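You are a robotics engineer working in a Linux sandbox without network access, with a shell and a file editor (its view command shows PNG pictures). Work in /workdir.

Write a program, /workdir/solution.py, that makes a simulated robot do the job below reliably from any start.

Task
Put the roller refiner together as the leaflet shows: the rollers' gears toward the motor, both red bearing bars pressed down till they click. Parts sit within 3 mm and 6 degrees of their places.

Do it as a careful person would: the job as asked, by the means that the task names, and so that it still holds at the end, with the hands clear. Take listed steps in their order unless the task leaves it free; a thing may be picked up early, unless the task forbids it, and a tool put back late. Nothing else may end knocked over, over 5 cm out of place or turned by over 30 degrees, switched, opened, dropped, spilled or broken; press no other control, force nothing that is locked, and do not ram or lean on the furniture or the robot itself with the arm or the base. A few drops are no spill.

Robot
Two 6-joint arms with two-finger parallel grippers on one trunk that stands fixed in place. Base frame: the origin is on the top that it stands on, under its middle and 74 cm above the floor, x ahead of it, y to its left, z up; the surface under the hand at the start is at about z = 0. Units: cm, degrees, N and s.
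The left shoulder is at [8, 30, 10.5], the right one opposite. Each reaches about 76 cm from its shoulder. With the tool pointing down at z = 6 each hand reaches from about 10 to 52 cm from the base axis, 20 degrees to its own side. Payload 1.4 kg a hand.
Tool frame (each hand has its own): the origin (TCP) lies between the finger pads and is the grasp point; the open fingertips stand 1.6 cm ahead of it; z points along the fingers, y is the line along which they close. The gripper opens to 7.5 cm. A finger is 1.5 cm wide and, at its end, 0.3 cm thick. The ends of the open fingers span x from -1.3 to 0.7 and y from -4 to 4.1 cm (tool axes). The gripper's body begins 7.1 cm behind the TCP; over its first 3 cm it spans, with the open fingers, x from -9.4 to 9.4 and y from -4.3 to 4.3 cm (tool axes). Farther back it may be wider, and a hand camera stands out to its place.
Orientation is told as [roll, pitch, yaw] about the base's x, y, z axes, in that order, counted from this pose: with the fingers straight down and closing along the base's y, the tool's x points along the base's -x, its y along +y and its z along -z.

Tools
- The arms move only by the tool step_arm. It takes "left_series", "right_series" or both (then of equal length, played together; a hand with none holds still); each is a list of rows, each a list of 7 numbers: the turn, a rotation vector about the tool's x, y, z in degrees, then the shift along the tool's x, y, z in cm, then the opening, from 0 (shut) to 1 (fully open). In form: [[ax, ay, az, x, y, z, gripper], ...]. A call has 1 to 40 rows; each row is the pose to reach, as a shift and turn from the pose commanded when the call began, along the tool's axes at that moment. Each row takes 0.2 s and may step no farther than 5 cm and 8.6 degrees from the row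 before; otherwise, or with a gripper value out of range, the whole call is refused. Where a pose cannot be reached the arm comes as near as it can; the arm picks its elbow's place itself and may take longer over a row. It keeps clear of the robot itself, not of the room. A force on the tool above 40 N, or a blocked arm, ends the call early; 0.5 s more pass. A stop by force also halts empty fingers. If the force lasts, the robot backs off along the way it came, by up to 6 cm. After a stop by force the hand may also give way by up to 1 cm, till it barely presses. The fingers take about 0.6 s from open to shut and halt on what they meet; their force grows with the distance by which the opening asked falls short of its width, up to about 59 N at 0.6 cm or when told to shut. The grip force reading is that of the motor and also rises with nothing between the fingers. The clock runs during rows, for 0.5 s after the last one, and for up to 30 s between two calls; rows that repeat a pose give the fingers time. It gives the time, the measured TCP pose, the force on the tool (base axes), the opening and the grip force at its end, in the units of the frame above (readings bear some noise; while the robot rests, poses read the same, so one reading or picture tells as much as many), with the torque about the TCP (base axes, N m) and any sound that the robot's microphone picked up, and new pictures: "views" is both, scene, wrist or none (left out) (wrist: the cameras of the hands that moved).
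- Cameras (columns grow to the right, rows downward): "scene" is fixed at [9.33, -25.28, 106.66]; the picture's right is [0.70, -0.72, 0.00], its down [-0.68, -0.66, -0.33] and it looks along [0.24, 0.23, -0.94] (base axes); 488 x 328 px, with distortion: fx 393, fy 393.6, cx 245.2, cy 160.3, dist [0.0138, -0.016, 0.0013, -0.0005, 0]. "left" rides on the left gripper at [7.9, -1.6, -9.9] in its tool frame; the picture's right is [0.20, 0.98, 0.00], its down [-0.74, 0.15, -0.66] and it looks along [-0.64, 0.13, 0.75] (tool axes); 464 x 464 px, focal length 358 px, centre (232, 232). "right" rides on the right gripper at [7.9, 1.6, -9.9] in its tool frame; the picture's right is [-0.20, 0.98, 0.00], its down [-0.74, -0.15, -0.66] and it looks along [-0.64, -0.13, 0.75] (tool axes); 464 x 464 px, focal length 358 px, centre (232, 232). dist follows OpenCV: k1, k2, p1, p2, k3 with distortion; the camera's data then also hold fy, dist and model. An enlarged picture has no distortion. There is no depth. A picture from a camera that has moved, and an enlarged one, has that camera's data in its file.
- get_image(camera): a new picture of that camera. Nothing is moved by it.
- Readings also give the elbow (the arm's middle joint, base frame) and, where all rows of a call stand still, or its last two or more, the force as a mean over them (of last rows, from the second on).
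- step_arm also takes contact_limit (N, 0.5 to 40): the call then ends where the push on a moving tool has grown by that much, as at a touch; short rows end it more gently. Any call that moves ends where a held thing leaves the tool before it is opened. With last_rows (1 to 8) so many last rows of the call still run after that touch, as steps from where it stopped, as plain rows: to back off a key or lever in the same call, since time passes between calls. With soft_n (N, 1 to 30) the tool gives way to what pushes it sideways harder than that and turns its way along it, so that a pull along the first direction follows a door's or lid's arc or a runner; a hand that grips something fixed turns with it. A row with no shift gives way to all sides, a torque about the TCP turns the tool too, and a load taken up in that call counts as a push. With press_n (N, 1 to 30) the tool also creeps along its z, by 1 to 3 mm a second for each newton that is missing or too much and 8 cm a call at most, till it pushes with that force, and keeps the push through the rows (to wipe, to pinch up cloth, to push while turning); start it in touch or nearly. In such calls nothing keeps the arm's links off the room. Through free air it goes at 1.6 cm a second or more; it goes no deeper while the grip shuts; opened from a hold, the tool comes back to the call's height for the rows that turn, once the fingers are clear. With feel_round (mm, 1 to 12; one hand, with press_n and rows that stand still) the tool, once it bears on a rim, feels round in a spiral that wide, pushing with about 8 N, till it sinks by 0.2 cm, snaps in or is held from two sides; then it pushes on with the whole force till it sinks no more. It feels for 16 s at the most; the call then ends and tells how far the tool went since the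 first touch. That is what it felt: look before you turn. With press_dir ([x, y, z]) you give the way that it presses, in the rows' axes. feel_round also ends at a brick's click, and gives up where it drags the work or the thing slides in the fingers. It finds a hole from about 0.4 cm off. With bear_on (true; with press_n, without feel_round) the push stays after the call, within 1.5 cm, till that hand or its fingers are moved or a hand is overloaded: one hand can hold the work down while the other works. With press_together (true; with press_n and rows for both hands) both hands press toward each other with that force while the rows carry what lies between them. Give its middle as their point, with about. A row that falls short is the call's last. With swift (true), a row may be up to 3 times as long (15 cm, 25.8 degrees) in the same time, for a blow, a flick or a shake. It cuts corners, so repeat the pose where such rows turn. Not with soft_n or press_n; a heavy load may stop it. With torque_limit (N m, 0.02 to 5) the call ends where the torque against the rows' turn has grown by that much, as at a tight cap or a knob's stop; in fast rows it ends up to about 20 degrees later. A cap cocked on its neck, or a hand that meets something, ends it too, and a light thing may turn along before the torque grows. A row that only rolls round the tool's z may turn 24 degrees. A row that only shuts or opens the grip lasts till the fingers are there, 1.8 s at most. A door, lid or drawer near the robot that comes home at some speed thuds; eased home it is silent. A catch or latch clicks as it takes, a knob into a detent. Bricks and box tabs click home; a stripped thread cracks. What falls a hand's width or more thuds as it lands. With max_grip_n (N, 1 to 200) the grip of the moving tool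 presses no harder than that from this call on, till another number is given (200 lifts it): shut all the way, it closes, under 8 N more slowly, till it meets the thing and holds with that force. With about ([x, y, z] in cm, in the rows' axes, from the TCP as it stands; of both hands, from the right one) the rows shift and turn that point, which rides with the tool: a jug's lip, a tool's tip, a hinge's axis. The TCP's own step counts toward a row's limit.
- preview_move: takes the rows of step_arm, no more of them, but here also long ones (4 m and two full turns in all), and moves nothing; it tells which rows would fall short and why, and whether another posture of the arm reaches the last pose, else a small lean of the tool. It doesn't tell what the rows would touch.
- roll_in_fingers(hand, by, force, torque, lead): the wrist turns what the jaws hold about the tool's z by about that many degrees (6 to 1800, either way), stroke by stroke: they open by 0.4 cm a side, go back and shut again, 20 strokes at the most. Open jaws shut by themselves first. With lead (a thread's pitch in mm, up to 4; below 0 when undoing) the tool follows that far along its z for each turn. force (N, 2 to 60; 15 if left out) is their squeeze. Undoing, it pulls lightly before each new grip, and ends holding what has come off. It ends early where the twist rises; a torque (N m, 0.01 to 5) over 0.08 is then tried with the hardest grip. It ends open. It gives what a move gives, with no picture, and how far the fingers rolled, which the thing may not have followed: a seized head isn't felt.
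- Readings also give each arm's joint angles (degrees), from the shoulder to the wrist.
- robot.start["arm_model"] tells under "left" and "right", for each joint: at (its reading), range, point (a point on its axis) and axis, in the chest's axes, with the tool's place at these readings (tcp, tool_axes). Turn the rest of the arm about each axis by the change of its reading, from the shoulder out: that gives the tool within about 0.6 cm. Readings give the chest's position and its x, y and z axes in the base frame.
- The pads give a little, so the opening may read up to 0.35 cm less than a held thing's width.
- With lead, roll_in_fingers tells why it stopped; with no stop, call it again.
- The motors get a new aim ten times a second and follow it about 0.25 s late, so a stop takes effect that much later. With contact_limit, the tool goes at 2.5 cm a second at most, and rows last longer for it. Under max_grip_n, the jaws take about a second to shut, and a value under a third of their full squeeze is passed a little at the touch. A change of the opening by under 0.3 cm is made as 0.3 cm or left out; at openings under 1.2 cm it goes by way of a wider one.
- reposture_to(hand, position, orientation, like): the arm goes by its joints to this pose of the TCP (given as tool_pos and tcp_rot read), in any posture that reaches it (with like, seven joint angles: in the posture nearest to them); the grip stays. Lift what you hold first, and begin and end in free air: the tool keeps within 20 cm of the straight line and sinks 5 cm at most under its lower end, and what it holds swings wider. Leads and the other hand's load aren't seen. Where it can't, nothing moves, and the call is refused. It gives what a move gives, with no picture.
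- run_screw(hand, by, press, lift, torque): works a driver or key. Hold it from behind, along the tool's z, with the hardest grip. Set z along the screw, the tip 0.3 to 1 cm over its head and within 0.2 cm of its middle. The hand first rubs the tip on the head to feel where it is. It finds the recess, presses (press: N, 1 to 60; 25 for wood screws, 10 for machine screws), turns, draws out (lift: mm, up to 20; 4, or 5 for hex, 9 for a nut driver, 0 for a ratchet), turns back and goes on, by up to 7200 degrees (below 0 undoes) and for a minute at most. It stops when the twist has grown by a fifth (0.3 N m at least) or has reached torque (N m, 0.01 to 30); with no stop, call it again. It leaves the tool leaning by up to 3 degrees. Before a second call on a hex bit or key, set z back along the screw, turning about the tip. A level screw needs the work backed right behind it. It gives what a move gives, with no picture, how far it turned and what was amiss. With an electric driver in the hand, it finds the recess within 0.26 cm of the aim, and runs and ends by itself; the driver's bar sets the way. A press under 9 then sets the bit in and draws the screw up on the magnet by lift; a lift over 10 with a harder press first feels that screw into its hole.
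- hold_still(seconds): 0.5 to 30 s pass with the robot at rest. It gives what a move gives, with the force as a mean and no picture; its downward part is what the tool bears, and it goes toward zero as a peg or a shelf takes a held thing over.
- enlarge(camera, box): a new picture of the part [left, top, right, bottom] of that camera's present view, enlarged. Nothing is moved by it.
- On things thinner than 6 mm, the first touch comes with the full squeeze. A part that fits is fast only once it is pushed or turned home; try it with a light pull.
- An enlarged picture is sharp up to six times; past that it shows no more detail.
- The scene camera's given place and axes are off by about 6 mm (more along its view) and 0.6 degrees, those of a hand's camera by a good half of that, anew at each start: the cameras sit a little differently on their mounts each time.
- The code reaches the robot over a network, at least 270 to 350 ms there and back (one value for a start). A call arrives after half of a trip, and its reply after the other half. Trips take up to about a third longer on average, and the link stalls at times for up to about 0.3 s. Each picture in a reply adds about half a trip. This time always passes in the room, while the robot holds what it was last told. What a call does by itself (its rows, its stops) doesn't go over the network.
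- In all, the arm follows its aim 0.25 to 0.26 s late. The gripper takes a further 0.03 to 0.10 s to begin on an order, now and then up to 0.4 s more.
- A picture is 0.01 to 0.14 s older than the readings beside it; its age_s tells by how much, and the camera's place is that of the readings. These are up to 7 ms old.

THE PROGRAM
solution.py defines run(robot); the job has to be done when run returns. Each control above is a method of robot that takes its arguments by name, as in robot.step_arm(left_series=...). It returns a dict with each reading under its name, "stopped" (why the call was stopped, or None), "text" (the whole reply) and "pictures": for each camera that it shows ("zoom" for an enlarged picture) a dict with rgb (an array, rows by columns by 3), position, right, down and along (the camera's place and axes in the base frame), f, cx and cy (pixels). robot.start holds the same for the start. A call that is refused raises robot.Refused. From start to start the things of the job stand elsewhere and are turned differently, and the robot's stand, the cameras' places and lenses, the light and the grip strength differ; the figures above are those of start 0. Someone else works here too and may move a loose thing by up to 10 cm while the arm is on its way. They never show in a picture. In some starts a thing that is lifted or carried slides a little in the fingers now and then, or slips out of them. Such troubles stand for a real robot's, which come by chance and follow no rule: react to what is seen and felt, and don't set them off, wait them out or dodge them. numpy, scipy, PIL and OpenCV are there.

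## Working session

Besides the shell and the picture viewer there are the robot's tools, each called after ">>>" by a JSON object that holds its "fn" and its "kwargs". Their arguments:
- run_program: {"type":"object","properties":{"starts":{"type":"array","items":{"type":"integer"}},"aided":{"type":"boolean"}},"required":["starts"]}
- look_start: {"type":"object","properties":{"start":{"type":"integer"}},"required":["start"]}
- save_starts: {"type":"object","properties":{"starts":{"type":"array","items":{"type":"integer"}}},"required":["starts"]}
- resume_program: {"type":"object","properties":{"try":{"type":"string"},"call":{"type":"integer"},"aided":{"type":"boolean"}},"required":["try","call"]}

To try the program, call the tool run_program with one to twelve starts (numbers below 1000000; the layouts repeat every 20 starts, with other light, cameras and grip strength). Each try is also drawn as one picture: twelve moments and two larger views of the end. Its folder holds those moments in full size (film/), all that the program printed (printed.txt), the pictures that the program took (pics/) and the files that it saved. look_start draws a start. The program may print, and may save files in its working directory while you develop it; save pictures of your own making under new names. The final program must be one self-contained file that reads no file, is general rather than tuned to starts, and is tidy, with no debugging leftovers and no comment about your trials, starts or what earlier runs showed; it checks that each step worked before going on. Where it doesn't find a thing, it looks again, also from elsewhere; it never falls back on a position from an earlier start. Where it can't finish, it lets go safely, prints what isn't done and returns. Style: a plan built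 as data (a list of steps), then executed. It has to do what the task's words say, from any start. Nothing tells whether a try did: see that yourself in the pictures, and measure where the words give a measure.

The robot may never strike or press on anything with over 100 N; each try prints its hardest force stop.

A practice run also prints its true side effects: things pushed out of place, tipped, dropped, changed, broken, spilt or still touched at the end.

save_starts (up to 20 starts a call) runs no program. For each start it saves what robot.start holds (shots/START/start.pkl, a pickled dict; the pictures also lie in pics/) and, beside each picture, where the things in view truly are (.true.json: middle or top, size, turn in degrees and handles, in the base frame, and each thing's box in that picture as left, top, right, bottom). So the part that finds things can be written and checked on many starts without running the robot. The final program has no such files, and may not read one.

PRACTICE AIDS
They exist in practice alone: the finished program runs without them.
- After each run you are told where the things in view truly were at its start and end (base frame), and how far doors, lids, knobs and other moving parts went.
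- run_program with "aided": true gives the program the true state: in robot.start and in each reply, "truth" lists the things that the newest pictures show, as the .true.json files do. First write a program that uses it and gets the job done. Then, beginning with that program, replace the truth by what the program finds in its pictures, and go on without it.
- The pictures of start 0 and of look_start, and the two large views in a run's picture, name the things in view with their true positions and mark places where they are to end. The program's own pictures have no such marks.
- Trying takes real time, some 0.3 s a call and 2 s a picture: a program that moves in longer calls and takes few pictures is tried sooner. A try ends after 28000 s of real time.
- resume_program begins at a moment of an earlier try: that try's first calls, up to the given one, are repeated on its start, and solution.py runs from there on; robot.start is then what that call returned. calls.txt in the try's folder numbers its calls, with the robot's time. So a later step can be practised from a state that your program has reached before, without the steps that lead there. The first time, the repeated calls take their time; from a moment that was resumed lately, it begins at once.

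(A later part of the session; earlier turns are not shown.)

```bash
cd /workdir; cat dev/src/10_geometry.py dev/src/20_models.py
```

```text
"""Puts the roller refiner together with two arms and their hand cameras.

Every part has a model of convex solids. Parts are found by fitting the models'
edges to the pictures, and each grasp and each insertion is steered by what the
hand's own camera sees. Lengths are in cm and angles in degrees; a pose is a
4 x 4 matrix.
"""
import collections
import contextlib
import copy
import functools
import itertools
from dataclasses import dataclass

import cv2
import numpy as np
from scipy.optimize import least_squares
from scipy.sparse.csgraph import dijkstra
from scipy.spatial import ConvexHull
from scipy.spatial.distance import cdist
from scipy.spatial.transform import Rotation

X, Y, Z = 0, 1, 2
norm = np.linalg.norm


class Setback(Exception):
    """Something didn't go as planned; the step may be tried again."""


class NoWay(Setback):
    """An arm finds no free way to a posture."""


# ---------------------------------------------------------------- geometry

def unit(v):
    return v / (norm(v, axis=-1, keepdims=True) + 1e-12)


def pose(R=np.eye(3), p=(0, 0, 0)):
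    R, p = np.asarray(R), np.asarray(p)
    T = np.zeros(np.broadcast_shapes(R.shape[:-2], p.shape[:-1]) + (4, 4))
    T[..., :3, :3], T[..., :3, 3], T[..., 3, 3] = R, p, 1
    return T


def shift(x=0.0, y=0.0, z=0.0):
    return pose(p=np.stack(np.broadcast_arrays(x, y, z), axis=-1))


def spin(axis, degrees):
    angle = np.radians(degrees)
    T = np.zeros(np.shape(angle) + (4, 4))
    i, j = (axis + 1) % 3, (axis + 2) % 3
    T[..., axis, axis] = T[..., 3, 3] = 1
    T[..., i, i] = T[..., j, j] = np.cos(angle)
    T[..., j, i], T[..., i, j] = np.sin(angle), -np.sin(angle)
    return T


def inv(T):
    R = np.swapaxes(T[..., :3, :3], -1, -2)
    return pose(R, -(R @ T[..., :3, 3:])[..., 0])


def carry(T, points):
    """Points (n x 3) of a frame, as seen from outside it."""
    return np.asarray(points) @ np.swapaxes(T[..., :3, :3], -1, -2) + T[..., None, :3, 3]


def turn(vector):
    return Rotation.from_rotvec(vector, degrees=True).as_matrix()


def turn_of(T):
    return Rotation.from_matrix(T[..., :3, :3]).as_rotvec(degrees=True)


def nudge(T, step, centre):
    """T, turned by step[:3] about a centre and shifted by step[3:]."""
    R = turn(step[:3])
    return pose(R, centre - R @ centre + step[3:]) @ T


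def apart(A, B, point=(0, 0, 0)):
    """Distance (at a point of the frame) and angle between two poses."""
    distance = norm(carry(A, [point]) - carry(B, [point]), axis=-1)[..., 0]
    return distance, norm(turn_of(inv(A) @ B), axis=-1)


def between(A, B, fractions):
    fractions = np.asarray(fractions, float)[:, None]
    return pose(A[:3, :3] @ turn(fractions * turn_of(inv(A) @ B)),
                A[:3, 3] + fractions * (B[:3, 3] - A[:3, 3]))


def box(x, y, z):
    return np.array(list(itertools.product(x, y, z)), float)


def prism(axis, span, outline):
    return np.array([np.insert(np.array(p, float), axis, s) for s in span for p in outline])


def circle(centre, radius, sides):
    angle = (np.arange(sides) + 0.5) * 2 * np.pi / sides
    radius *= (1 + 1 / np.cos(np.pi / sides)) / 2
    return centre + radius * np.c_[np.cos(angle), np.sin(angle)]


def lathe(axis, centre, profile, sides):
    return np.vstack([prism(axis, [s], circle(centre, r, sides)) for s, r in profile])


def rounded(x, y, radius, steps=4, inset=0.0):
    """Outline of a rectangle with round corners."""
    gap, outline = inset + radius, []
    for k, (i, j) in enumerate([(1, 1), (0, 1), (0, 0), (1, 0)]):
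        angle = (k + np.linspace(0, 1, steps)) * np.pi / 2
        centre = (x[i] + gap * (1 - 2 * i), y[j] + gap * (1 - 2 * j))
        outline += list(centre + radius * np.c_[np.cos(angle), np.sin(angle)])
    return outline


class Shape:
    """A union of convex solids, with sample points along the edges that can show.

    solids: (corners, paint); marks: (outline, normal, paint), drawn on a face.
    """

    def __init__(self, solids, marks=(), gap=0.2):
        self.solids = [corners for corners, _ in solids]
        planes, edges = [], []
        for corners, paint in solids:
            hull = ConvexHull(corners)
            eq = hull.equations
            face = np.argmax(np.abs(eq[:, None] - eq[None]).sum(2) < 1e-4, axis=1)
            planes.append(eq[np.unique(face)])
            for f, neighbours in enumerate(hull.neighbors):
                for k, g in enumerate(neighbours):
                    if f < g and face[f] != face[g]:
                        a, b = corners[np.delete(hull.simplices[f], k)]
                        edges.append((a, b, eq[f, :3], eq[g, :3], paint, False))
        for outline, normal, paint in marks:
            edges += [(a, b, normal, normal, paint, True)
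                      for a, b in zip(outline, np.roll(outline, 1, axis=0))]
        self.planes = np.vstack(planes).astype(np.float32)
        self.first = np.cumsum([0] + [len(p) for p in planes[:-1]])
        self.corners = np.vstack(self.solids)
        self.middle = (self.corners.min(0) + self.corners.max(0)) / 2
        self.half = np.ptp(self.corners, axis=0) / 2
        self.radius = norm(self.corners - self.middle, axis=1).max()
        self._sample(*map(np.array, zip(*edges)), gap)

    def _sample(self, a, b, n1, n2, paint, mark, gap):
        length = norm(b - a, axis=1)
        count = np.maximum(np.round(length / gap), 1).astype(int)
        edge = np.repeat(np.arange(len(a)), count)
        t = (np.arange(len(edge)) - (np.cumsum(count) - count)[edge] + 0.5) / count[edge]
        a, b, n1, n2, paint, mark = (v[edge] for v in (a, b, n1, n2, paint, mark))
        points, along = a + (b - a) * t[:, None], unit(b - a)
        # An edge that is flush with another solid, or buried in it, doesn't show.
        side, flat = np.cross(along, n1), (n1 * n2).sum(1) > 0.8
        buried = sum(self.distance(points + 0.03 * (np.cos(w) * n1 + np.sin(w) * side)) < 0
                     for w in (np.arange(12) + 0.5) * np.pi / 6)
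        bare = (self.distance(points + 0.02 * n1) > 0) & (self.distance(points + 0.02 * n2) > 0)
        keep = mark | np.where(buried == 6, bare & flat, buried < 11)
        self.points, self.along, self.n1, self.n2 = points[keep], along[keep], n1[keep], n2[keep]
        self.paint, self.sharp, self.hollow = paint[keep], (mark | ~flat)[keep], (buried > 6)[keep]
        self.length = (length / count)[edge][keep]

    def spaced(self, gap):
        """Edge points, thinned out to about one in each cube of that size."""
        return self.points[np.unique(np.round(self.points / gap), axis=0, return_index=True)[1]]

    def distance(self, points, within=np.inf):
        """How far points lie outside at least (below 0: inside); rough beyond `within`."""
        result = (np.abs(points - self.middle) - self.half).max(-1)
        near = result < within
        if near.any():
            d = points[near].astype(np.float32) @ self.planes[:, :3].T + self.planes[:, 3]
            result[near] = np.maximum.reduceat(d, self.first, axis=1).min(1)
        return result

    def hides(self, eye, points, grow=-0.004):
        """Which points the shape, grown by a margin, hides from an eye."""
        length, ray, centre = norm(points - eye, axis=1), unit(points - eye), self.middle - eye
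        near = centre @ centre - (ray @ centre) ** 2 < (self.radius + grow) ** 2
        hidden = np.zeros(len(points), bool)
        if near.any():
            rate = ray[near].astype(np.float32) @ self.planes[:, :3].T
            rate[rate == 0] = 1e-9
            t = (grow - self.planes[:, :3] @ eye - self.planes[:, 3]).astype(np.float32) / rate
            enter = np.maximum.reduceat(np.where(rate < 0, t, 0), self.first, axis=1)
            leave = np.minimum.reduceat(np.where(rate > 0, t, 1e9), self.first, axis=1)
            hidden[near] = ((enter < leave) & (enter < length[near, None] - 0.06)).any(1)
        return hidden

    def edges_seen(self, eye, most):
        """The edge points that show from an eye, which are on a rim, and the length for each."""
        front1 = ((eye - self.points) * self.n1).sum(1) > 0
        front2 = ((eye - self.points) * self.n2).sum(1) > 0
        rim = (front1 != front2) & ~self.hollow
        k = np.flatnonzero(rim | (self.hollow & (front1 | front2)) | (self.sharp & front1 & front2))
        stride = 1 + len(k) // most
        k = k[::stride][~self.hides(eye, self.points[k[::stride]])]
        return k, rim[k], stride * self.length[k]


def clearance(first, second, within=1.0):
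    """The least gap between two lists of (shape, pose), up to `within`."""
    gap = within
    for (a, A), (b, B) in itertools.product(first, second):
        T = inv(B) @ A
        if b.distance(carry(T, [a.middle]), 0)[0] < a.radius + within:
            gap = min(gap, b.distance(carry(T, a.points), gap).min(),
                      a.distance(carry(inv(T), b.points), gap).min())
    return gap


# ------------------------------------------------------------------ models

WALL_X, WALL_TOP, SLOT_PITCH, PIN_TOP = 4.4, 8.0, 4.1, 10.6
BOARD_TOP, LEAFLET_LEAN = 0.9, 27


def refiner_shape():
    """Origin under the middle roller on the board's top, x toward the motor."""
    px, py = (-5.96, 12.2), (-11.28, 10.04)
    solids = [(np.vstack([prism(Z, (0.68, 1.15), rounded(px, py, 0.35)),
                          prism(Z, (0.53, 1.3), rounded(px, py, 0.2, inset=0.15))]), "cream")]
    solids += [(lathe(Z, foot, [(0, 0.95), (0.53, 0.95)], 12), "black")
               for foot in itertools.product((-5.17, 11.41), (-10.49, 9.25))]
    for x in (-WALL_X, WALL_X):
        span = (x - 0.39, x + 0.39)
        solids += [(box(span, (-6.8, 6.8), (1.3, 5.05)), "cream"),
                   (box(span, (-10.2, -6.8), (1.3, 4.58)), "cream")]
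        for a, b in ((-6.8, -4.71), (-3.49, -0.61), (0.61, 3.49), (4.71, 6.8)):
            solids.append((prism(X, span, [(a, 5.05), (b, 5.05), (b, 7.7), (b - 0.29, WALL_TOP),
                                           (a + 0.29, WALL_TOP), (a, 7.7)]), "cream"))
        for y, foot, top in ((SLOT_PITCH / 2, WALL_TOP, PIN_TOP), (-9.2, 4.58, 6.4)):
            solids.append((lathe(Z, (x, y), [(foot, 0.245), (top - 0.3, 0.245), (top, 0.1)], 12),
                           "steel"))
    solids += [(box((-2, 2), (y - 0.24, y + 0.24), (1.3, 2)), "cream") for y in (-9.2, 9.2)]
    motor = [prism(Z, (2.28 - 0.9 * np.sin(a), 6.93 + 0.9 * np.sin(a)),
                   rounded((6.6, 11.81), (-6.23, 6.23), 0.9 * np.cos(a) + 0.01,
                           inset=0.9 * (1 - np.cos(a)))) for a in np.radians([0, 30, 60, 90])]
    solids += [(np.vstack(motor), "cream"),
               (lathe(Z, (9.2, -4), [(7.83, 0.67), (8.25, 0.67)], 20), "green"),
               (lathe(X, (0, 2.56), [(5, 0.84), (6.6, 0.84)], 20), "brass")]
    marks = [(prism(Z, [7.84], [(7.8, y - 0.15), (10.6, y - 0.15), (10.6, y + 0.15),
                                (7.8, y + 0.15)]), (0, 0, 1), "black")
             for y in -0.95 + 0.8 * np.arange(7)]
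    marks.append((prism(X, [-4.81], [(-4.49, 1.92), (4.49, 1.92), (4.49, 4.45), (-4.49, 4.45)]),
                  (-1, 0, 0), "navy"))
    return Shape(solids, marks)


def board_shape():
    """The kit's board with its stands, rails and posts, in the refiner's frame."""
    solids = [(box((-11.7, 16.3), (-39, 37), (-BOARD_TOP, 0)), "green")]
    for x, y, side in itertools.product((2.95, 11.75), (17.5, 24.5, 31.5), (-1, 1)):
        solids.append((prism(X, (x - 0.4, x + 0.4), [(y, 0), (y + 1.4 * side, 0), (y, 2.3),
                             (y + 1.4 * side, 3.5), (y + side, 3.5)]), "grey"))
    solids += [(box((x + 0.42 * side, x + 0.9 * side), (-31.2, -20.2), (0, 1)), "grey")
               for x in (-2.7, -7.7) for side in (-1, 1)]
    solids += [(lathe(Z, (x, -32.5), [(0, 0.5), (1.85, 0.5), (2.9, 0.2)], 8), "black")
               for x in (3.9, 12.7)]
    return Shape(solids, gap=0.4)


def pan_shape():
    outer = rounded((-8.5, 8.5), (-3.67, 3.67), 0.36, 3)
    inner = rounded((-8.5, 8.5), (-3.67, 3.67), 0.26, 3, inset=0.1)
    walls = [(prism(Z, (0, 1.6), [outer[k - 1], outer[k], inner[k], inner[k - 1]]), "steel")
             for k in range(len(outer))]
    return Shape([(prism(Z, (0, 0.06), inner), "steel")] + walls)


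def roller_shape():
    """Along x, with the gear toward +x."""
    return Shape([(lathe(X, (0, 0), [(-3.8, 1.9), (-3.7, 2), (3.7, 2), (3.8, 1.9)], 40), "steel"),
                  (lathe(X, (0, 0), [(-5.73, 0.55), (5.07, 0.55)], 20), "steel"),
                  (lathe(X, (0, 0), [(5.07, 2.07), (5.86, 2.07)], 40), "brass")])


def bar_shape():
    """Along x, with the origin on the underside and the tongues toward -z."""
    solids = [(box((-6.8, 6.8), (-0.6, 0.6), (0, 1.1)), "red")]
    solids += [(np.vstack([box((x - 0.55, x + 0.55), (-0.38, 0.38), (0, -1.55)),
                           box((x - 0.4, x + 0.4), (-0.38, 0.38), (-1.8,))]), "red")
               for x in (-SLOT_PITCH, 0, SLOT_PITCH)]
    marks = [(prism(Z, [z], circle((x, 0), 0.35, 12)), (0, 0, up), "red")
             for x in (-SLOT_PITCH / 2, SLOT_PITCH / 2) for z, up in ((0, -1), (1.1, 1))]
    return Shape(solids, marks, gap=0.12)


def ears(low, high, paint):
    """The two bored ears of the hopper or the chute: solids and marks."""
    places = [(0, -WALL_X), (0, WALL_X)]
    return ([(lathe(Z, p, [(low, 0.65), (high, 0.65)], 20), paint) for p in places],
            [(prism(Z, [z], circle(p, 0.3, 12)), (0, 0, up), paint)
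             for p in places for z, up in ((low, -1), (high, 1))])


def hopper_shape():
    solids, marks = ears(1.35, 2.28, "blue")
    end = [(-2.7, 4.2), (2.7, 4.2), (2.7, 2.62), (1.41, 0.05), (-1.41, 0.05), (-2.7, 2.62)]
    for s in (-1, 1):
        slope = [(2.7 * s, 2.62), (2.4 * s, 2.62), (1.11 * s, 0.05), (1.41 * s, 0.05)]
        solids += [(corners, "blue") for corners in (
            prism(Y, (3.5 * s, 3.2 * s), end), prism(Y, (-3.5, 3.5), slope),
            box((2.7 * s, 2.4 * s), (-3.5, 3.5), (2.62, 4.2)),
            box((-0.39, 0.39), (3.5 * s, 4.05 * s), (1.44, 2.28)))]
    return Shape(solids, marks, gap=0.15)


def chute_shape():
    """Origin between the ears' undersides; it slopes down toward +x."""
    solids, marks = ears(0, 1.2, "steel")
    side = [(-2.18, 0.85), (-2.18, 2.71), (0.99, 2.72), (3.39, 0.44), (3.39, -1.34)]
    solids.append((prism(Y, (-3.55, 3.55), [(-2.9, 1.37), (3.39, -1.13), (3.39, -1.34),
                                            (-2.84, 1.2)]), "steel"))
    solids += [(prism(Y, (3.55 * s, 3.75 * s), side), "steel") for s in (-1, 1)]
    return Shape(solids, marks, gap=0.15)


def finger_shape(side):
    """The finger on that side of the tool's y, with its pad at y = 0."""
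    sections = [box((back, front), (side * inner, side * outer), (z,))
                for z, front, back, inner, outer in (
                    (TIP, 0.57, -0.59, 0, 0.27), (-1.16, 0.58, -2.91, 0.06, 0.74),
                    (-3.62, 0.62, -5.22, 0.24, 1.75), (-4.95, 0.56, -7.62, 0.41, 2.36),
                    (-5.25, 0.56, -9.26, 0.41, 2.36), (-6.24, 0.38, -9.26, 0.47, 2.51))]
    return Shape([(np.vstack(pair), "black") for pair in zip(sections, sections[1:])])


def palm_shape():
    """The gripper behind its fingers, with the camera of either hand."""
    return Shape([(box((-9.4, 0.5), (-4.5, 4.5), (-6.2, -8.5)), "black"),
                  (lathe(Z, (-4.4, 0), [(-8.5, 2.9), (-18, 2.9)], 12), "black"),
                  (box((-9.8, -7), (-1.5, 1.5), (-8.5, -11)), "black")], gap=0.5)


TIP, PAD, FULL_OPENING = 1.55, 0.5, 7.5
FINGERS = {side: finger_shape(side) for side in (-1, 1)}
PALM = palm_shape()
CAMERA = Shape([(box((6.6, 10.2), (-3.2, 3.2), (-8.9, -12.4)), "black"),
                (box((-2, 7), (-1.8, 1.8), (-10, -12.4)), "black")], gap=0.5)


def hand(tool, opening):
    """The (shape, pose) list of a hand; the fingers come first."""
    return ([(FINGERS[side], tool @ shift(y=side * opening / 2)) for side in (-1, 1)]
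            + [(PALM, tool), (CAMERA, tool)])
```

```bash
cd /workdir; cat dev/src/30_arm.py
```

```text
# -------------------------------------------------------------------- arms

DOWN = np.diag([-1.0, 1, -1])
LOW = np.array([-145, -55, 25, -87, -75, -117.0])
HIGH = np.array([145, 110, 160, 87, 75, 117.0])
HOME = np.array([0, 24.4, 75.9, 79.7, 0, 0])
# For each joint: how far friction keeps it from its aim, a dying shake that
# frees it, and its stiffness in N cm for each degree.
FRICTION = np.array([0.2, 0.6, 0.33, 0.28, 0.27, 0.22])
SHAKE = np.outer((-1) ** np.arange(10) * np.linspace(1, 0.1, 10), [0.4, 0.9, 0.6, 0.5, 0.5, 0.4])
STIFFNESS = np.radians([8000, 8000, 8000, 1000, 1000, 1000])
UPPER_ARM, FOREARM, WRIST, HAND = 26.4, (-6, 24.5), 7.405, (4.4, 0, 16.635)
LINKS = [(Z, (0, 0, 0)), (Y, (2, 0, 0)), (Y, (0, 0, UPPER_ARM)),
         (Y, (FOREARM[0], 0, FOREARM[1])), (X, (0, 0, WRIST)), (Z, (0, 0, 0))]

# Balls that cover an arm: (frame, centre, radius). Frame 6 is the tool's; the
# finger's balls ride on the pad.
BALLS = ([(1, (0, 0, z), 5) for z in (7, 13.5, 20, 26.4)]
         + [(2, (-6, 0, z), 4.5) for z in (4, 11, 18, 24.5)]
         + [(3, (0, 0, 4), 4), (3, (-6, 0, WRIST), 4.7), (5, (0, 0, 1), 3.5), (5, (0, 0, 5.5), 3.5)]
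         + [(6, (x, y, -7.6), 2.9) for x in (-6.8, -2) for y in (-2.4, 2.4)]
         + [(6, (-8.5, 0, -9.5), 2.3), (6, (0, 0, -11.3), 1.8), (6, (3.7, 0, -11), 2.2)]
         + [(6, (8.4, y, -10.5), 2.2) for y in (-1.7, 1.7)])
FINGER_BALLS = [((0, 0.15, 0.8), 0.9), ((-1, 0.4, -1.2), 1.8), ((-1.2, 0.9, -4), 2),
                ((-3.8, 0.9, -4), 2), ((-1, 1.4, -6), 2), ((-4.4, 1.4, -6), 2), ((-7.8, 1.4, -6), 2)]


def frames(q):
    """The frames of the six links and the tool, from the arm's first axis."""
    T, result = np.eye(4), []
    for k, (axis, offset) in enumerate(LINKS):
        T = T @ shift(*offset) @ spin(axis, q[..., k])
        result.append(T)
    return np.stack(result + [T @ shift(*HAND)], axis=-3)


def joints(T):
    """The joint angles for tool poses; NaN where the arm is too short."""
    wrist = carry(T, [np.negative(HAND)])[..., 0, :]
    q1 = np.degrees(np.arctan2(wrist[..., Y], wrist[..., X]))
    local = spin(Z, -q1) @ T
    q5 = np.degrees(np.arcsin(np.clip(-local[..., Y, Z], -1, 1)))
    pitch = np.arctan2(local[..., X, Z], local[..., Z, Z]) % (2 * np.pi)
    rest = spin(X, -q5) @ spin(Y, -np.degrees(pitch)) @ local
    q6 = np.degrees(np.arctan2(rest[..., Y, X], rest[..., X, X]))
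    out = np.hypot(wrist[..., X], wrist[..., Y]) - 2 - WRIST * np.sin(pitch)
    up = wrist[..., Z] - WRIST * np.cos(pitch)
    lower = np.hypot(*FOREARM)
    cosine = (out ** 2 + up ** 2 - UPPER_ARM ** 2 - lower ** 2) / (2 * UPPER_ARM * lower)
    bend = np.arccos(np.where(np.abs(cosine) <= 1, cosine, np.nan))
    q2 = np.degrees(np.arctan2(out, up)
                    - np.arctan2(lower * np.sin(bend), UPPER_ARM + lower * np.cos(bend)))
    q3 = np.degrees(bend - np.arctan2(*FOREARM))
    return np.stack([q1, q2, q3, np.degrees(pitch) - q2 - q3, q5, q6], axis=-1)


def slack(q):
    """Degrees to the nearest joint limit, or to postures in which the arm would flip over."""
    wrist = frames(q)[..., 4, :3, 3]
    radius = wrist[..., X] * np.cos(np.radians(q[..., 0])) + wrist[..., Y] * np.sin(np.radians(q[..., 0]))
    return np.nan_to_num(np.minimum(np.minimum(q - LOW, HIGH - q).min(-1), 3 * (radius - 10)), nan=-99)


def camera_pose(picture):
    axes = np.c_[picture["right"], picture["down"], picture["along"]]
    return pose(Rotation.from_matrix(axes).as_matrix(), picture["position"])


class Arm:
    """One arm. Joint angles are as the motors read them; poses are as they truly are."""

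    def __init__(self, robot, name):
        self.robot, self.name = robot, name
        self.side = 1 if name == "left" else -1
        self.base = shift(6, 30 * self.side, 10.5)
        self.set_errors(np.zeros(6), np.zeros(3))
        self.load, self.hold, self.jaws, self.heard = None, None, FULL_OPENING, ""
        self.take(robot.start)
        self.aim, self.goal, self.sag, self.way_out = self.read, self.q, np.zeros(6), None
        self.told_mount = inv(self.read) @ camera_pose(robot.start["pictures"][name])
        self.mount = self.told_mount

    def set_errors(self, offset, rest):
        """Joint offsets. The readings hide what they do to the tool's place at home, but for a rest."""
        self.offset = offset
        self.base_error = rest + (frames(HOME) - frames(HOME + offset))[-1, :3, 3]

    def take(self, reply):
        R = Rotation.from_euler("xyz", reply[self.name + "_tcp_rot"], degrees=True).as_matrix()
        self.read = pose(R @ DOWN, reply[self.name + "_tool_pos"])
        self.opening = reply[self.name + "_opening"]
        self.force = np.array(reply[self.name + "_wrist_force"])

    @property
    def q(self):
        return joints(inv(self.base) @ self.read)

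    def frames(self, q):
        return shift(*self.base_error) @ self.base @ frames(q + self.offset)

    def tool(self, q=None):
        return self.frames(self.q if q is None else q)[..., -1, :, :]

    def solve(self, T):
        return joints(inv(shift(*self.base_error) @ self.base) @ T) - self.offset

    def balls(self, q, opening=None):
        """Centres (for each posture) and radii of balls that cover the arm and its load."""
        half = (self.opening if opening is None else opening) / 2
        balls = BALLS + [(6, (x, side * (y + half), z), r)
                         for (x, y, z), r in FINGER_BALLS for side in (-1, 1)]
        if self.load:
            balls += [(6, p, 0.7) for p in carry(inv(self.hold.tool), self.load.kind.shape.spaced(1.5))]
        index, centres, radii = map(np.array, zip(*balls))
        T = self.frames(q)[..., index, :, :]
        return (T[..., :3, :3] @ centres[..., None])[..., 0] + T[..., :3, 3], radii

    def resync(self, q):
        """Gives the arm an absolute aim, so that the rows count from a known pose."""
        self.aim, self.goal = self.base @ frames(q)[-1], q
        angles = Rotation.from_matrix(self.aim[:3, :3] @ DOWN).as_euler("xyz", degrees=True)
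        self.take(self.robot.reposture_to(hand=self.name, position=self.aim[:3, 3].tolist(),
                                          orientation=angles.tolist()))

    def follow(self, postures):
        """Commands one posture for each row; raises Setback where the arm was stopped."""
        self.send(self.base @ frames(postures + self.sag)[:, -1])

    def send(self, aims):
        before = np.concatenate([[self.aim], aims[:-1]])
        counts = np.int32(np.max(np.array(apart(before, aims)) / [[4.5], [7.5]], axis=0)) + 1
        aims = np.concatenate([between(A, B, np.arange(1, n + 1) / n) for A, B, n in zip(before, aims, counts)])
        for first in range(0, len(aims), 40):
            steps = inv(self.aim) @ aims[first:first + 40]
            rows = np.c_[turn_of(steps), steps[:, :3, 3], np.full(len(steps), self.jaws / FULL_OPENING)]
            reply = self.robot.step_arm(views="none", **{self.name + "_series": rows.tolist()})
            self.take(reply)
            self.heard = reply["text"]
            if reply["stopped"] or "out of reach" in self.heard:
                self.aim, self.goal = self.read, self.q
                raise Setback(f"the {self.name} arm was stopped: {reply['stopped'] or 'out of reach'}")
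            self.aim = aims[first:first + 40][-1]

    def sweep(self, waypoints, speed=3.0):
        """Goes through postures on straight lines in joint space, easing in and out."""
        waypoints = np.vstack([self.goal, waypoints])
        dense = np.vstack([np.linspace(a, b, 60) for a, b in zip(waypoints, waypoints[1:])])
        tools = frames(dense)[:, -1]
        distance, angle = apart(tools[:-1], tools[1:])
        travelled = np.r_[0, np.cumsum(np.maximum(distance, angle / 2.2))]
        marks = [0.0]
        while marks[-1] < travelled[-1]:
            marks.append(marks[-1] + min(speed, 0.7 + 0.6 * min(marks[-1], travelled[-1] - marks[-1])))
        self.goal = waypoints[-1]
        self.follow(np.stack([np.interp(marks[1:] or marks, travelled, q) for q in dense.T], axis=1))

    def approach(self, T, step=0.4):
        """Goes straight to a pose, leading each joint by what its friction takes."""
        start = self.tool(self.goal)
        distance, angle = apart(start, T)
        count = int(max(distance, angle / 3) / step) + 2
        path = self.solve(between(start, T, np.linspace(0, 1, count + 1)))
        if slack(path).min() < -2:
            raise Setback(f"the {self.name} arm doesn't reach there")
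        self.goal = path[-1]
        self.follow(path[1:] + FRICTION * np.clip((path[-1] - path[0]) / 0.15, -1, 1))

    def settle(self, T, tolerance):
        """Brings the tool to a pose in free air, and learns how far the joints sag there."""
        self.approach(T, 0.6)
        for gain in (0.9, 0.7, 0.5, 0.4, 0.4):
            self.follow(self.goal + SHAKE)
            self.sag += gain * np.clip(self.goal - self.q, -4 * gain, 4 * gain)
            distance, angle = apart(self.tool(), T)
            if norm((self.tool() - T)[:2, 3]) < tolerance and max(distance, angle / 3) < 2 * tolerance:
                return
            if gain < 0.7 and distance > 0.5 + tolerance:
                raise Setback(f"the {self.name} arm falls short")

    def relax(self):
        """Aims at where the arm is, so that it no longer pushes on anything."""
        self.sag, self.goal = np.zeros(6), self.q
        self.follow([self.goal] * 2)

    def push(self, force):
        """Builds up a downward force at the fingertips by aiming each joint past its place, and lets off."""
        links = self.frames(self.goal)
        tip = carry(links[-1], [(0, 0, TIP)])[0]
        torques = [np.cross(tip - T[:3, 3], (0, 0, -force)) @ T[:3, axis] for T, (axis, _) in zip(links, LINKS)]
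        self.follow(self.goal + np.outer(np.minimum(np.arange(1, 16) / 12, 1), torques / STIFFNESS))
        heard = self.heard
        self.follow(self.goal + np.outer(np.linspace(0.8, 0, 5), torques / STIFFNESS))
        return heard

    def withdraw(self):
        """Leaves a tight place by the way that was noted on going in."""
        if self.way_out is not None:
            self.approach(self.way_out, 0.8)
            self.way_out = None

    def set_jaws(self, opening):
        self.jaws = float(np.clip(opening, 0, FULL_OPENING))
        self.send(np.array([self.aim] * 3))

    def grips(self, width):
        """Whether the shut fingers stand as they would on something of that width."""
        return max(width - 0.45, 0.08) < self.opening < width + 0.35

    def solids(self):
        """The (shape, pose) list of the hand and its load."""
        load = [(self.load.kind.shape, self.tool() @ inv(self.hold.tool))] if self.load else []
        return hand(self.tool(), self.opening) + load
```

```bash
cd /workdir; cat dev/src/40_vision.py dev/src/50_calibration.py
```

```text
# ------------------------------------------------------------------ vision

IMAGE, FOCAL, LAST_ROW = 464, 358.1, 380
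BRIGHT_PAINTS = ("red", "blue", "brass")


def hidden_by(solids, eye, points, grow=-0.004):
    hidden = np.zeros(len(points), bool)
    for shape, T in solids:
        back = inv(T)
        hidden |= shape.hides(carry(back, [eye])[0], carry(back, points), grow)
    return hidden


def sample(image, pixels):
    return cv2.remap(image, np.ascontiguousarray(pixels, np.float32), None, cv2.INTER_LINEAR)


def slopes(image, blur):
    """Gradients with doubled angles, so that those of the colours add up."""
    image = cv2.GaussianBlur(image, (0, 0), blur)
    gx, gy = (cv2.Sobel(image, cv2.CV_32F, *order, scale=blur / 8) for order in ((1, 0), (0, 1)))
    return np.dstack([(gx * gx - gy * gy).sum(2), 2 * (gx * gy).sum(2)])


def free_pixels(mount, opening):
    """A picture that is 1 where the hand doesn't hide the room from its own camera."""
    free = np.ones((IMAGE, IMAGE), np.float32)
    free[LAST_ROW:] = 0
    for shape, T in hand(inv(mount), opening)[:2]:
        for corners in shape.solids:
            local = carry(T, corners)
            pixels = np.int32(local[:, :2] / local[:, 2:] * FOCAL + IMAGE / 2)
            cv2.fillConvexPoly(free, cv2.convexHull(pixels), 0)
    return cv2.erode(free, np.ones((9, 9)), borderValue=0)


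@dataclass
class Outline:
    """Points on the edges of a model, as a picture should show them."""
    points: np.ndarray
    pixels: np.ndarray
    normals: np.ndarray
    weight: np.ndarray
    paint: np.ndarray
    rim: np.ndarray

    def __getitem__(self, which):
        return Outline(*(value[which] for value in vars(self).values()))


class Eye:
    """A hand's camera in one posture, and what it has in sight past the fingers and other blinds."""
    focal, centre = FOCAL, np.full(2, (IMAGE - 1) / 2)

    def __init__(self, arm, q, blinds=()):
        self.arm, self.q, self.opening, self.blinds = arm, q, arm.opening, list(blinds)
        self.place(arm.tool(q) @ arm.mount)

    def place(self, camera):
        self.camera, self.tool = camera, camera @ inv(self.arm.mount)
        self.fingers = hand(self.tool, self.opening)[:2]

    def pixels(self, points):
        local = (points - self.camera[:3, 3]) @ self.camera[:3, :3]
        return self.centre + self.focal * local[..., :2] / np.maximum(local[..., 2:], 0.01)

    def rays(self, pixels):
        local = np.insert((pixels - self.centre) / self.focal, 2, 1, axis=-1)
        return unit(local @ self.camera[:3, :3].T)

    def shows(self, points, others=()):
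        pixels = self.pixels(points)
        shown = ((pixels > 3) & (pixels < (IMAGE - 4, LAST_ROW))).all(1)
        shown[shown] = ~hidden_by(self.fingers + self.blinds + list(others), self.camera[:3, 3], points[shown])
        return shown

    def outline(self, shape, T, others=(), most=900):
        eye = self.camera[:3, 3]
        k, rim, length = shape.edges_seen(carry(inv(T), [eye])[0], most)
        points = carry(T, shape.points[k])
        pixels = self.pixels(points)
        along = (self.pixels(points + 0.01 * shape.along[k] @ T[:3, :3].T) - pixels) / 0.01
        weight = length * norm(along, axis=1)
        outline = Outline(points, pixels, unit(along[:, ::-1] * (-1, 1)), weight, shape.paint[k], rim)
        return outline[self.shows(points, others)]

    def rates(self, outline, centre):
        """How far each point moves across its edge as the model turns about a centre or shifts."""
        local = (outline.points - self.camera[:3, 3]) @ self.camera[:3, :3]
        inward = -(outline.normals * local[:, :2]).sum(1) / local[:, 2]
        rate = (self.focal / local[:, 2:] * np.c_[outline.normals, inward]) @ self.camera[:3, :3].T
        return np.c_[np.radians(np.cross(outline.points - centre, rate)), rate]

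    def doubt(self, shape, T, centre, others):
        """The covariance of a model's turn about a centre and its shift, were it fitted from here."""
        outline = self.outline(shape, T, others, 250)
        rates = self.rates(outline, centre)
        return np.linalg.inv(rates.T * outline.weight @ rates / 50 + np.diag([0.1] * 3 + [1] * 3))


class View(Eye):
    """A picture from a hand's camera. It may slip by some pixels against other pictures."""

    def __init__(self, arm, picture, blinds=()):
        super().__init__(arm, joints(inv(arm.base) @ camera_pose(picture) @ inv(arm.told_mount)), blinds)
        self.focal, self.centre = picture["f"], np.array([picture["cx"], picture["cy"]]) - 0.5
        self.rgb, self.log = picture["rgb"], np.log(np.float32(picture["rgb"]) + 20)
        self.cache, self.slip = {}, 1.5
        self.update()

    def update(self):
        """Places the camera by the arm's present calibration."""
        self.place(self.arm.tool(self.q) @ self.arm.mount)
        self.free = free_pixels(self.arm.mount, self.opening)

    def paint(self, name):
        """For each pixel, how surely it has that paint."""
        if name not in self.cache:
            r, g, b = np.moveaxis(np.log(cv2.GaussianBlur(np.float32(self.rgb), (0, 0), 0.8) + 6), 2, 0)
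            if name == "steel":
                # Steel is only a little cooler than the table; the fingers are a neutral grey.
                grey = np.median((b - r)[200:LAST_ROW][self.free[200:LAST_ROW] == 0])
                pale = (np.abs(r - g) < 0.17) & (b - g < 0.25) & (g > 4.2)
                table = np.median(np.r_[(b - r)[pale & (self.free > 0)], grey])
                excess = np.where(pale, 3 * (b - r - np.clip(table, grey - 0.08, grey - 0.03) - 0.045), -1)
            else:
                excess = {"red": r - g - 0.5, "blue": np.minimum(b - g - 0.22, b - r - 0.35),
                          "green": np.minimum(g - r - 0.15, g - b + 0.05),
                          "brass": np.minimum(np.minimum(g - b - 0.38, r - g + 0.05), g - r + 0.65)}[name]
            self.cache[name] = np.float32(np.clip(0.5 + 5 * excess, 0, 1))
        return self.cache[name]

    def bears_out(self, outline, pixels):
        """How well the colours near some pixels (points x any x 2) suit the outline's paints."""
        suits = np.ones(pixels.shape[:2])
        for name in set(outline.paint) & set(BRIGHT_PAINTS):
            own = outline.paint == name
            suits[own] = sample(self.near_paint(name), pixels[own])
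        return suits

    def near_paint(self, name):
        if ("near", name) not in self.cache:
            self.cache["near", name] = cv2.dilate(self.paint(name), np.ones((7, 7)))
        return self.cache["near", name]

    def edges_near(self, outline, reach, blur):
        """Offsets and strengths of the picture's best edges across each point of an outline."""
        if blur not in self.cache:
            self.cache[blur] = slopes(self.log, blur)
        step, (nx, ny) = 0.7 * blur, outline.normals.T[..., None]
        offsets = np.arange(-int(reach / step) - 2, int(reach / step) + 3) * step
        line = outline.pixels[:, None] + offsets[:, None] * outline.normals[:, None]
        aside = 2 * blur * np.stack([-ny, nx], axis=-1)
        slope = sum(sample(self.cache[blur], line + k * aside) for k in (-1, 0, 1)) / 3
        slope = np.sqrt(np.maximum(slope[..., 0] * (nx * nx - ny * ny) + slope[..., 1] * 2 * nx * ny, 0))
        a, b, c = slope[:, :-2], slope[:, 1:-1], slope[:, 2:]
        peak = np.where((b > a) & (b >= c), b, 0)
        at = offsets[1:-1] + step * np.clip(0.5 * (a - c) / np.minimum(a - 2 * b + c, -1e-9), -0.5, 0.5)
        strength = peak ** 2 / (peak ** 2 + 0.02 ** 2) * (0.6 + 0.4 * peak / (peak + 0.15))
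        strength *= 0.1 + 0.9 * self.bears_out(outline, line[:, 1:-1])
        best = np.argsort(-strength * np.exp(-0.5 * (at / reach) ** 2), axis=1)[:, :4]
        return np.take_along_axis(at, best, 1), np.take_along_axis(strength, best, 1)

    def edge_maps(self):
        """At half size: for 12 directions, how much more of an edge there is than nearby; the paints."""
        if "maps" not in self.cache:
            slope = slopes(cv2.resize(self.log, None, fx=0.5, fy=0.5, interpolation=cv2.INTER_AREA), 0.7)
            maps = []
            for angle in np.arange(12) * np.pi / 6:
                edge = np.maximum(2 * slope @ np.float32([np.cos(angle), np.sin(angle)]) - norm(slope, axis=2), 0)
                edge = cv2.GaussianBlur(edge / (edge + 0.03 ** 2), (0, 0), 1)
                maps.append(edge - 0.7 * cv2.blur(edge, (21, 21)))
            maps += [0.3 * (self.near_paint(name)[::2, ::2] - 1) for name in BRIGHT_PAINTS]
            self.cache["maps"] = np.array(maps)
        return self.cache["maps"]

    def search(self, shape, poses, reach, others=()):
        """Slides each pose over the picture by up to `reach` pixels; the best come first."""
        half, found = int(reach / 2), []
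        maps = np.pad(self.edge_maps(), ((0, 0), (half, half), (half, half)))
        windows = np.lib.stride_tricks.sliding_window_view(maps, (2 * half + 1,) * 2, axis=(1, 2))
        for T in poses:
            outline = self.outline(shape, T, others, 300)
            if len(outline.weight) < 10:
                continue
            direction = np.round(np.arctan2(*outline.normals.T[::-1]) * 12 / np.pi).astype(int) % 12
            column, row = np.round(outline.pixels.T / 2 - 0.25).astype(int)
            gains = windows[direction, row, column]
            for k, name in enumerate(BRIGHT_PAINTS):
                own = outline.paint == name
                gains[own] += windows[12 + k, row[own], column[own]]
            scores = np.tensordot(outline.weight.astype(np.float32), gains, 1)
            best = np.array(np.unravel_index(scores.argmax(), scores.shape))[::-1]
            middle = outline.pixels.mean(0)
            swing = np.degrees(np.cross(*self.rays(np.array([middle, middle + 2 * (best - half)]))))
            moved = nudge(T, np.r_[swing, 0, 0, 0], self.camera[:3, 3])
            found.append((scores.max() / np.sqrt(outline.weight.sum()), moved))
        return sorted(found, key=lambda entry: -entry[0])


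def mosaic(views, image_of, points):
    """The mean of the views' images at a grid of points, and how many views show each."""
    total = count = 0
    for view in views:
        pixels = view.pixels(points)
        free = sample(view.free, pixels)
        total, count = total + free * sample(image_of(view), pixels), count + free
    return total / (count + 1e-6), count


def grid(x, y, step, height):
    xs, ys = np.meshgrid(np.arange(*x, step), np.arange(*y, step), indexing="ij")
    return np.dstack([xs, ys, np.full(xs.shape, height)])


def match(at, strength, expected, sigma):
    """Where each point's edge most likely is, and how surely there is one."""
    likely = strength * np.exp(-0.5 * ((at - expected[:, None]) / sigma) ** 2)
    total = likely.sum(1)
    return (likely * at).sum(1) / (total + 1e-9), total / (total + 0.25)


@dataclass
class Fit:
    """A pose, how much of its outline the pictures bear out, and that outline's pixels."""
    pose: np.ndarray
    score: float = 0.0
    length: float = 0.0
    information: np.ndarray = None

    @property
    def worth(self):
        return (self.score - 0.1) * np.sqrt(self.length) if self.length > 150 else -np.inf


def leeway(angles, shifts, frame=np.eye(4)):
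    """How far a pose may be off, about and along the axes of a frame."""
    return np.kron(np.eye(2), frame[:3, :3]) * np.r_[np.broadcast_to(angles, 3), np.broadcast_to(shifts, 3)]


def track(views, shape, T, freedom, others=(), reach=8, outline=View.outline):
    """Fits a model's edges to the pictures, from a pose that is a few pixels off.

    Where there are several pictures, each may slip a little against the others.
    """
    start, centre, x = T, carry(T, [shape.middle])[0], np.zeros(6 + 2 * len(views))
    slips = np.diag(np.repeat([view.slip * (len(views) > 1) for view in views], 2)).reshape(len(views), 2, -1)
    for reach in np.geomspace(reach, 2, int(np.log2(reach)) + 1):
        blur, rows = 0.8 if reach < 6 else 1.5, []
        for view, slip in zip(views, slips):
            seen = outline(view, shape, T, others)
            if len(seen.weight) > 5:
                seen.pixels += slip @ x[6:]
                rates = view.rates(seen, carry(T, [shape.middle])[0]) @ freedom
                rows.append((*view.edges_near(seen, reach + 4, blur), seen.weight,
                             np.c_[rates, seen.normals @ slip]))
        if not rows:
            return Fit(start)
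        (at, strength, weight, rates), last = map(np.concatenate, zip(*rows)), x
        for sigma in np.geomspace(0.6 * reach, max(0.2 * reach, 0.7), 8):
            goal, sure = match(at, strength, rates @ (x - last), sigma)
            weighted = rates.T * weight * sure / (30 * sigma ** 2)
            x = np.linalg.solve(weighted @ rates + np.eye(len(x)), weighted @ (goal + rates @ last))
        T = nudge(start, freedom @ x[:6], centre)
    found = [match(at, strength, rates @ (x - last) + aside, 0.7)[1] for aside in (0, -3.5, 3.5)]
    score = weight @ (found[0] - (found[1] + found[2]) / 2) / weight.sum()
    return Fit(T, score, weight.sum(), weighted @ rates)


def sight(view, shape, guesses, reach, freedom, others=()):
    """A shape as one picture shows it, from guesses that are up to `reach` pixels off."""
    found = [T for _, T in view.search(shape, guesses, reach, others)[:2]]
    return max((track([view], shape, T, freedom, others, 16) for T in [guesses[0]] + found),
               key=lambda fit: fit.worth)


# ------------------------------------------------------------- calibration

REFINER, BOARD = refiner_shape(), board_shape()


def calibrate_mount(arm, views):
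    """Only the fingers stay sharp in the mean of many pictures; they show how the camera sits."""
    def rims(view, shape, T, others):
        outline = view.outline(shape, T, others, 3000)
        return outline[outline.rim & (carry(inv(T), outline.points)[:, Z] > -5.8)]

    mean = copy.copy(views[0])
    mean.log, mean.cache, mean.fingers = np.mean([view.log for view in views], axis=0), {}, []
    fingers = Shape([(corners + (0, side * mean.opening / 2, 0), "black")
                     for side in FINGERS for corners in FINGERS[side].solids], gap=0.08)
    fit = track([mean], fingers, arm.tool(mean.q), leeway(0.4, 0.3), reach=16, outline=rims)
    if fit.score < 0.4:
        raise Setback(f"the {arm.name} camera doesn't show its fingers")
    arm.mount = inv(fit.pose) @ mean.camera


def find_board(views):
    """Roughly where the refiner stands: it is the bare patch in the middle of the green board."""
    points = grid((-10, 80), (-80, 60), 1, BOARD_TOP)
    green, count = mosaic(views, lambda view: view.paint("green"), points)
    green = np.pad((green - 0.5) * np.minimum(count, 1), 45)
    best, near = (-np.inf, None), grid((-45, 46), (-45, 46), 1, 0)
    for yaw in np.arange(-90, 90, 2):
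        x, y = np.abs(np.moveaxis(near @ spin(Z, yaw)[:3, :2], 2, 0))
        pattern = np.select([(x < 9) & (y < 10), (x < 14) & (y < 38), (x < 19) & (y < 43)], [-1, 1, -1])
        scores = cv2.matchTemplate(green, pattern.astype(np.float32), cv2.TM_CCORR)
        if scores.max() > best[0]:
            best = scores.max(), shift(*points[np.unravel_index(scores.argmax(), scores.shape)]) @ spin(Z, yaw)
    if best[0] < 400:
        raise Setback("the green board isn't in sight")
    return [best[1] @ spin(Z, yaw) @ shift(*-BOARD.middle[:2]) for yaw in (0, 180)]


def sight_refiner(view, T, reach, others=()):
    turns = np.array([0, -4, 4, -8, 8][:1 + 2 * (reach // 30)])
    return sight(view, REFINER, T @ spin(Z, turns), reach, leeway(3, 1), others)


def calibrate(arms, sightings, refiner):
    """Finds the joints' offsets that make all views agree; gives the refiner's pose."""
    def apply(x):
        for arm, own in zip(arms, x[3:].reshape(2, 9)):
            arm.set_errors(own[:6], own[6:])
        return shift(x[0], x[1]) @ refiner @ spin(Z, x[2])

    def misfit(x):
        T, errors = apply(x), []
        for view, seen in sightings:
            error = inv(T) @ view.arm.tool(view.q) @ view.arm.mount @ seen
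            errors += [turn_of(error) / 0.3, (carry(error, [REFINER.middle])[0] - REFINER.middle) / 0.12]
        return np.concatenate(errors + [x[3:] / np.tile([0.5, 0.3, 0.8, 3, 2, 2.5, 0.2, 0.2, 0.15], 2)])

    return apply(least_squares(misfit, np.zeros(21), loss="soft_l1").x)


def find_leaflet(views, refiner):
    """The middle of the leaflet's foot, or None: only on its own plane do the views of its print agree."""
    face = carry(spin(Y, LEAFLET_LEAN - 90), grid((0, 30), (-36, 36), 0.6, 0))
    prints, best, found = [], 300, None
    for view in views:
        grey = view.log.mean(2)
        detail = cv2.GaussianBlur(grey, (0, 0), 3) - cv2.GaussianBlur(grey, (0, 0), 9)
        prints.append((view, np.tanh(10 * detail) * cv2.erode(view.free, np.ones((21, 21)))))
    for x, yaw in itertools.product(np.arange(16, 30, 0.6), np.arange(-12, 13, 2)):
        foot = refiner @ shift(x=x) @ spin(Z, yaw)
        seen = np.array([sample(image, view.pixels(carry(foot, face))) for view, image in prints])
        agreement = (seen.sum(0) ** 2 - (seen ** 2).sum(0)) / (np.count_nonzero(seen, axis=0) + 1)
        windows = np.convolve(agreement.sum(0), np.ones(70), "same")
        if windows.max() > best:
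            best, found = windows.max(), foot @ shift(y=face[0, windows.argmax(), Y])
    return found
```

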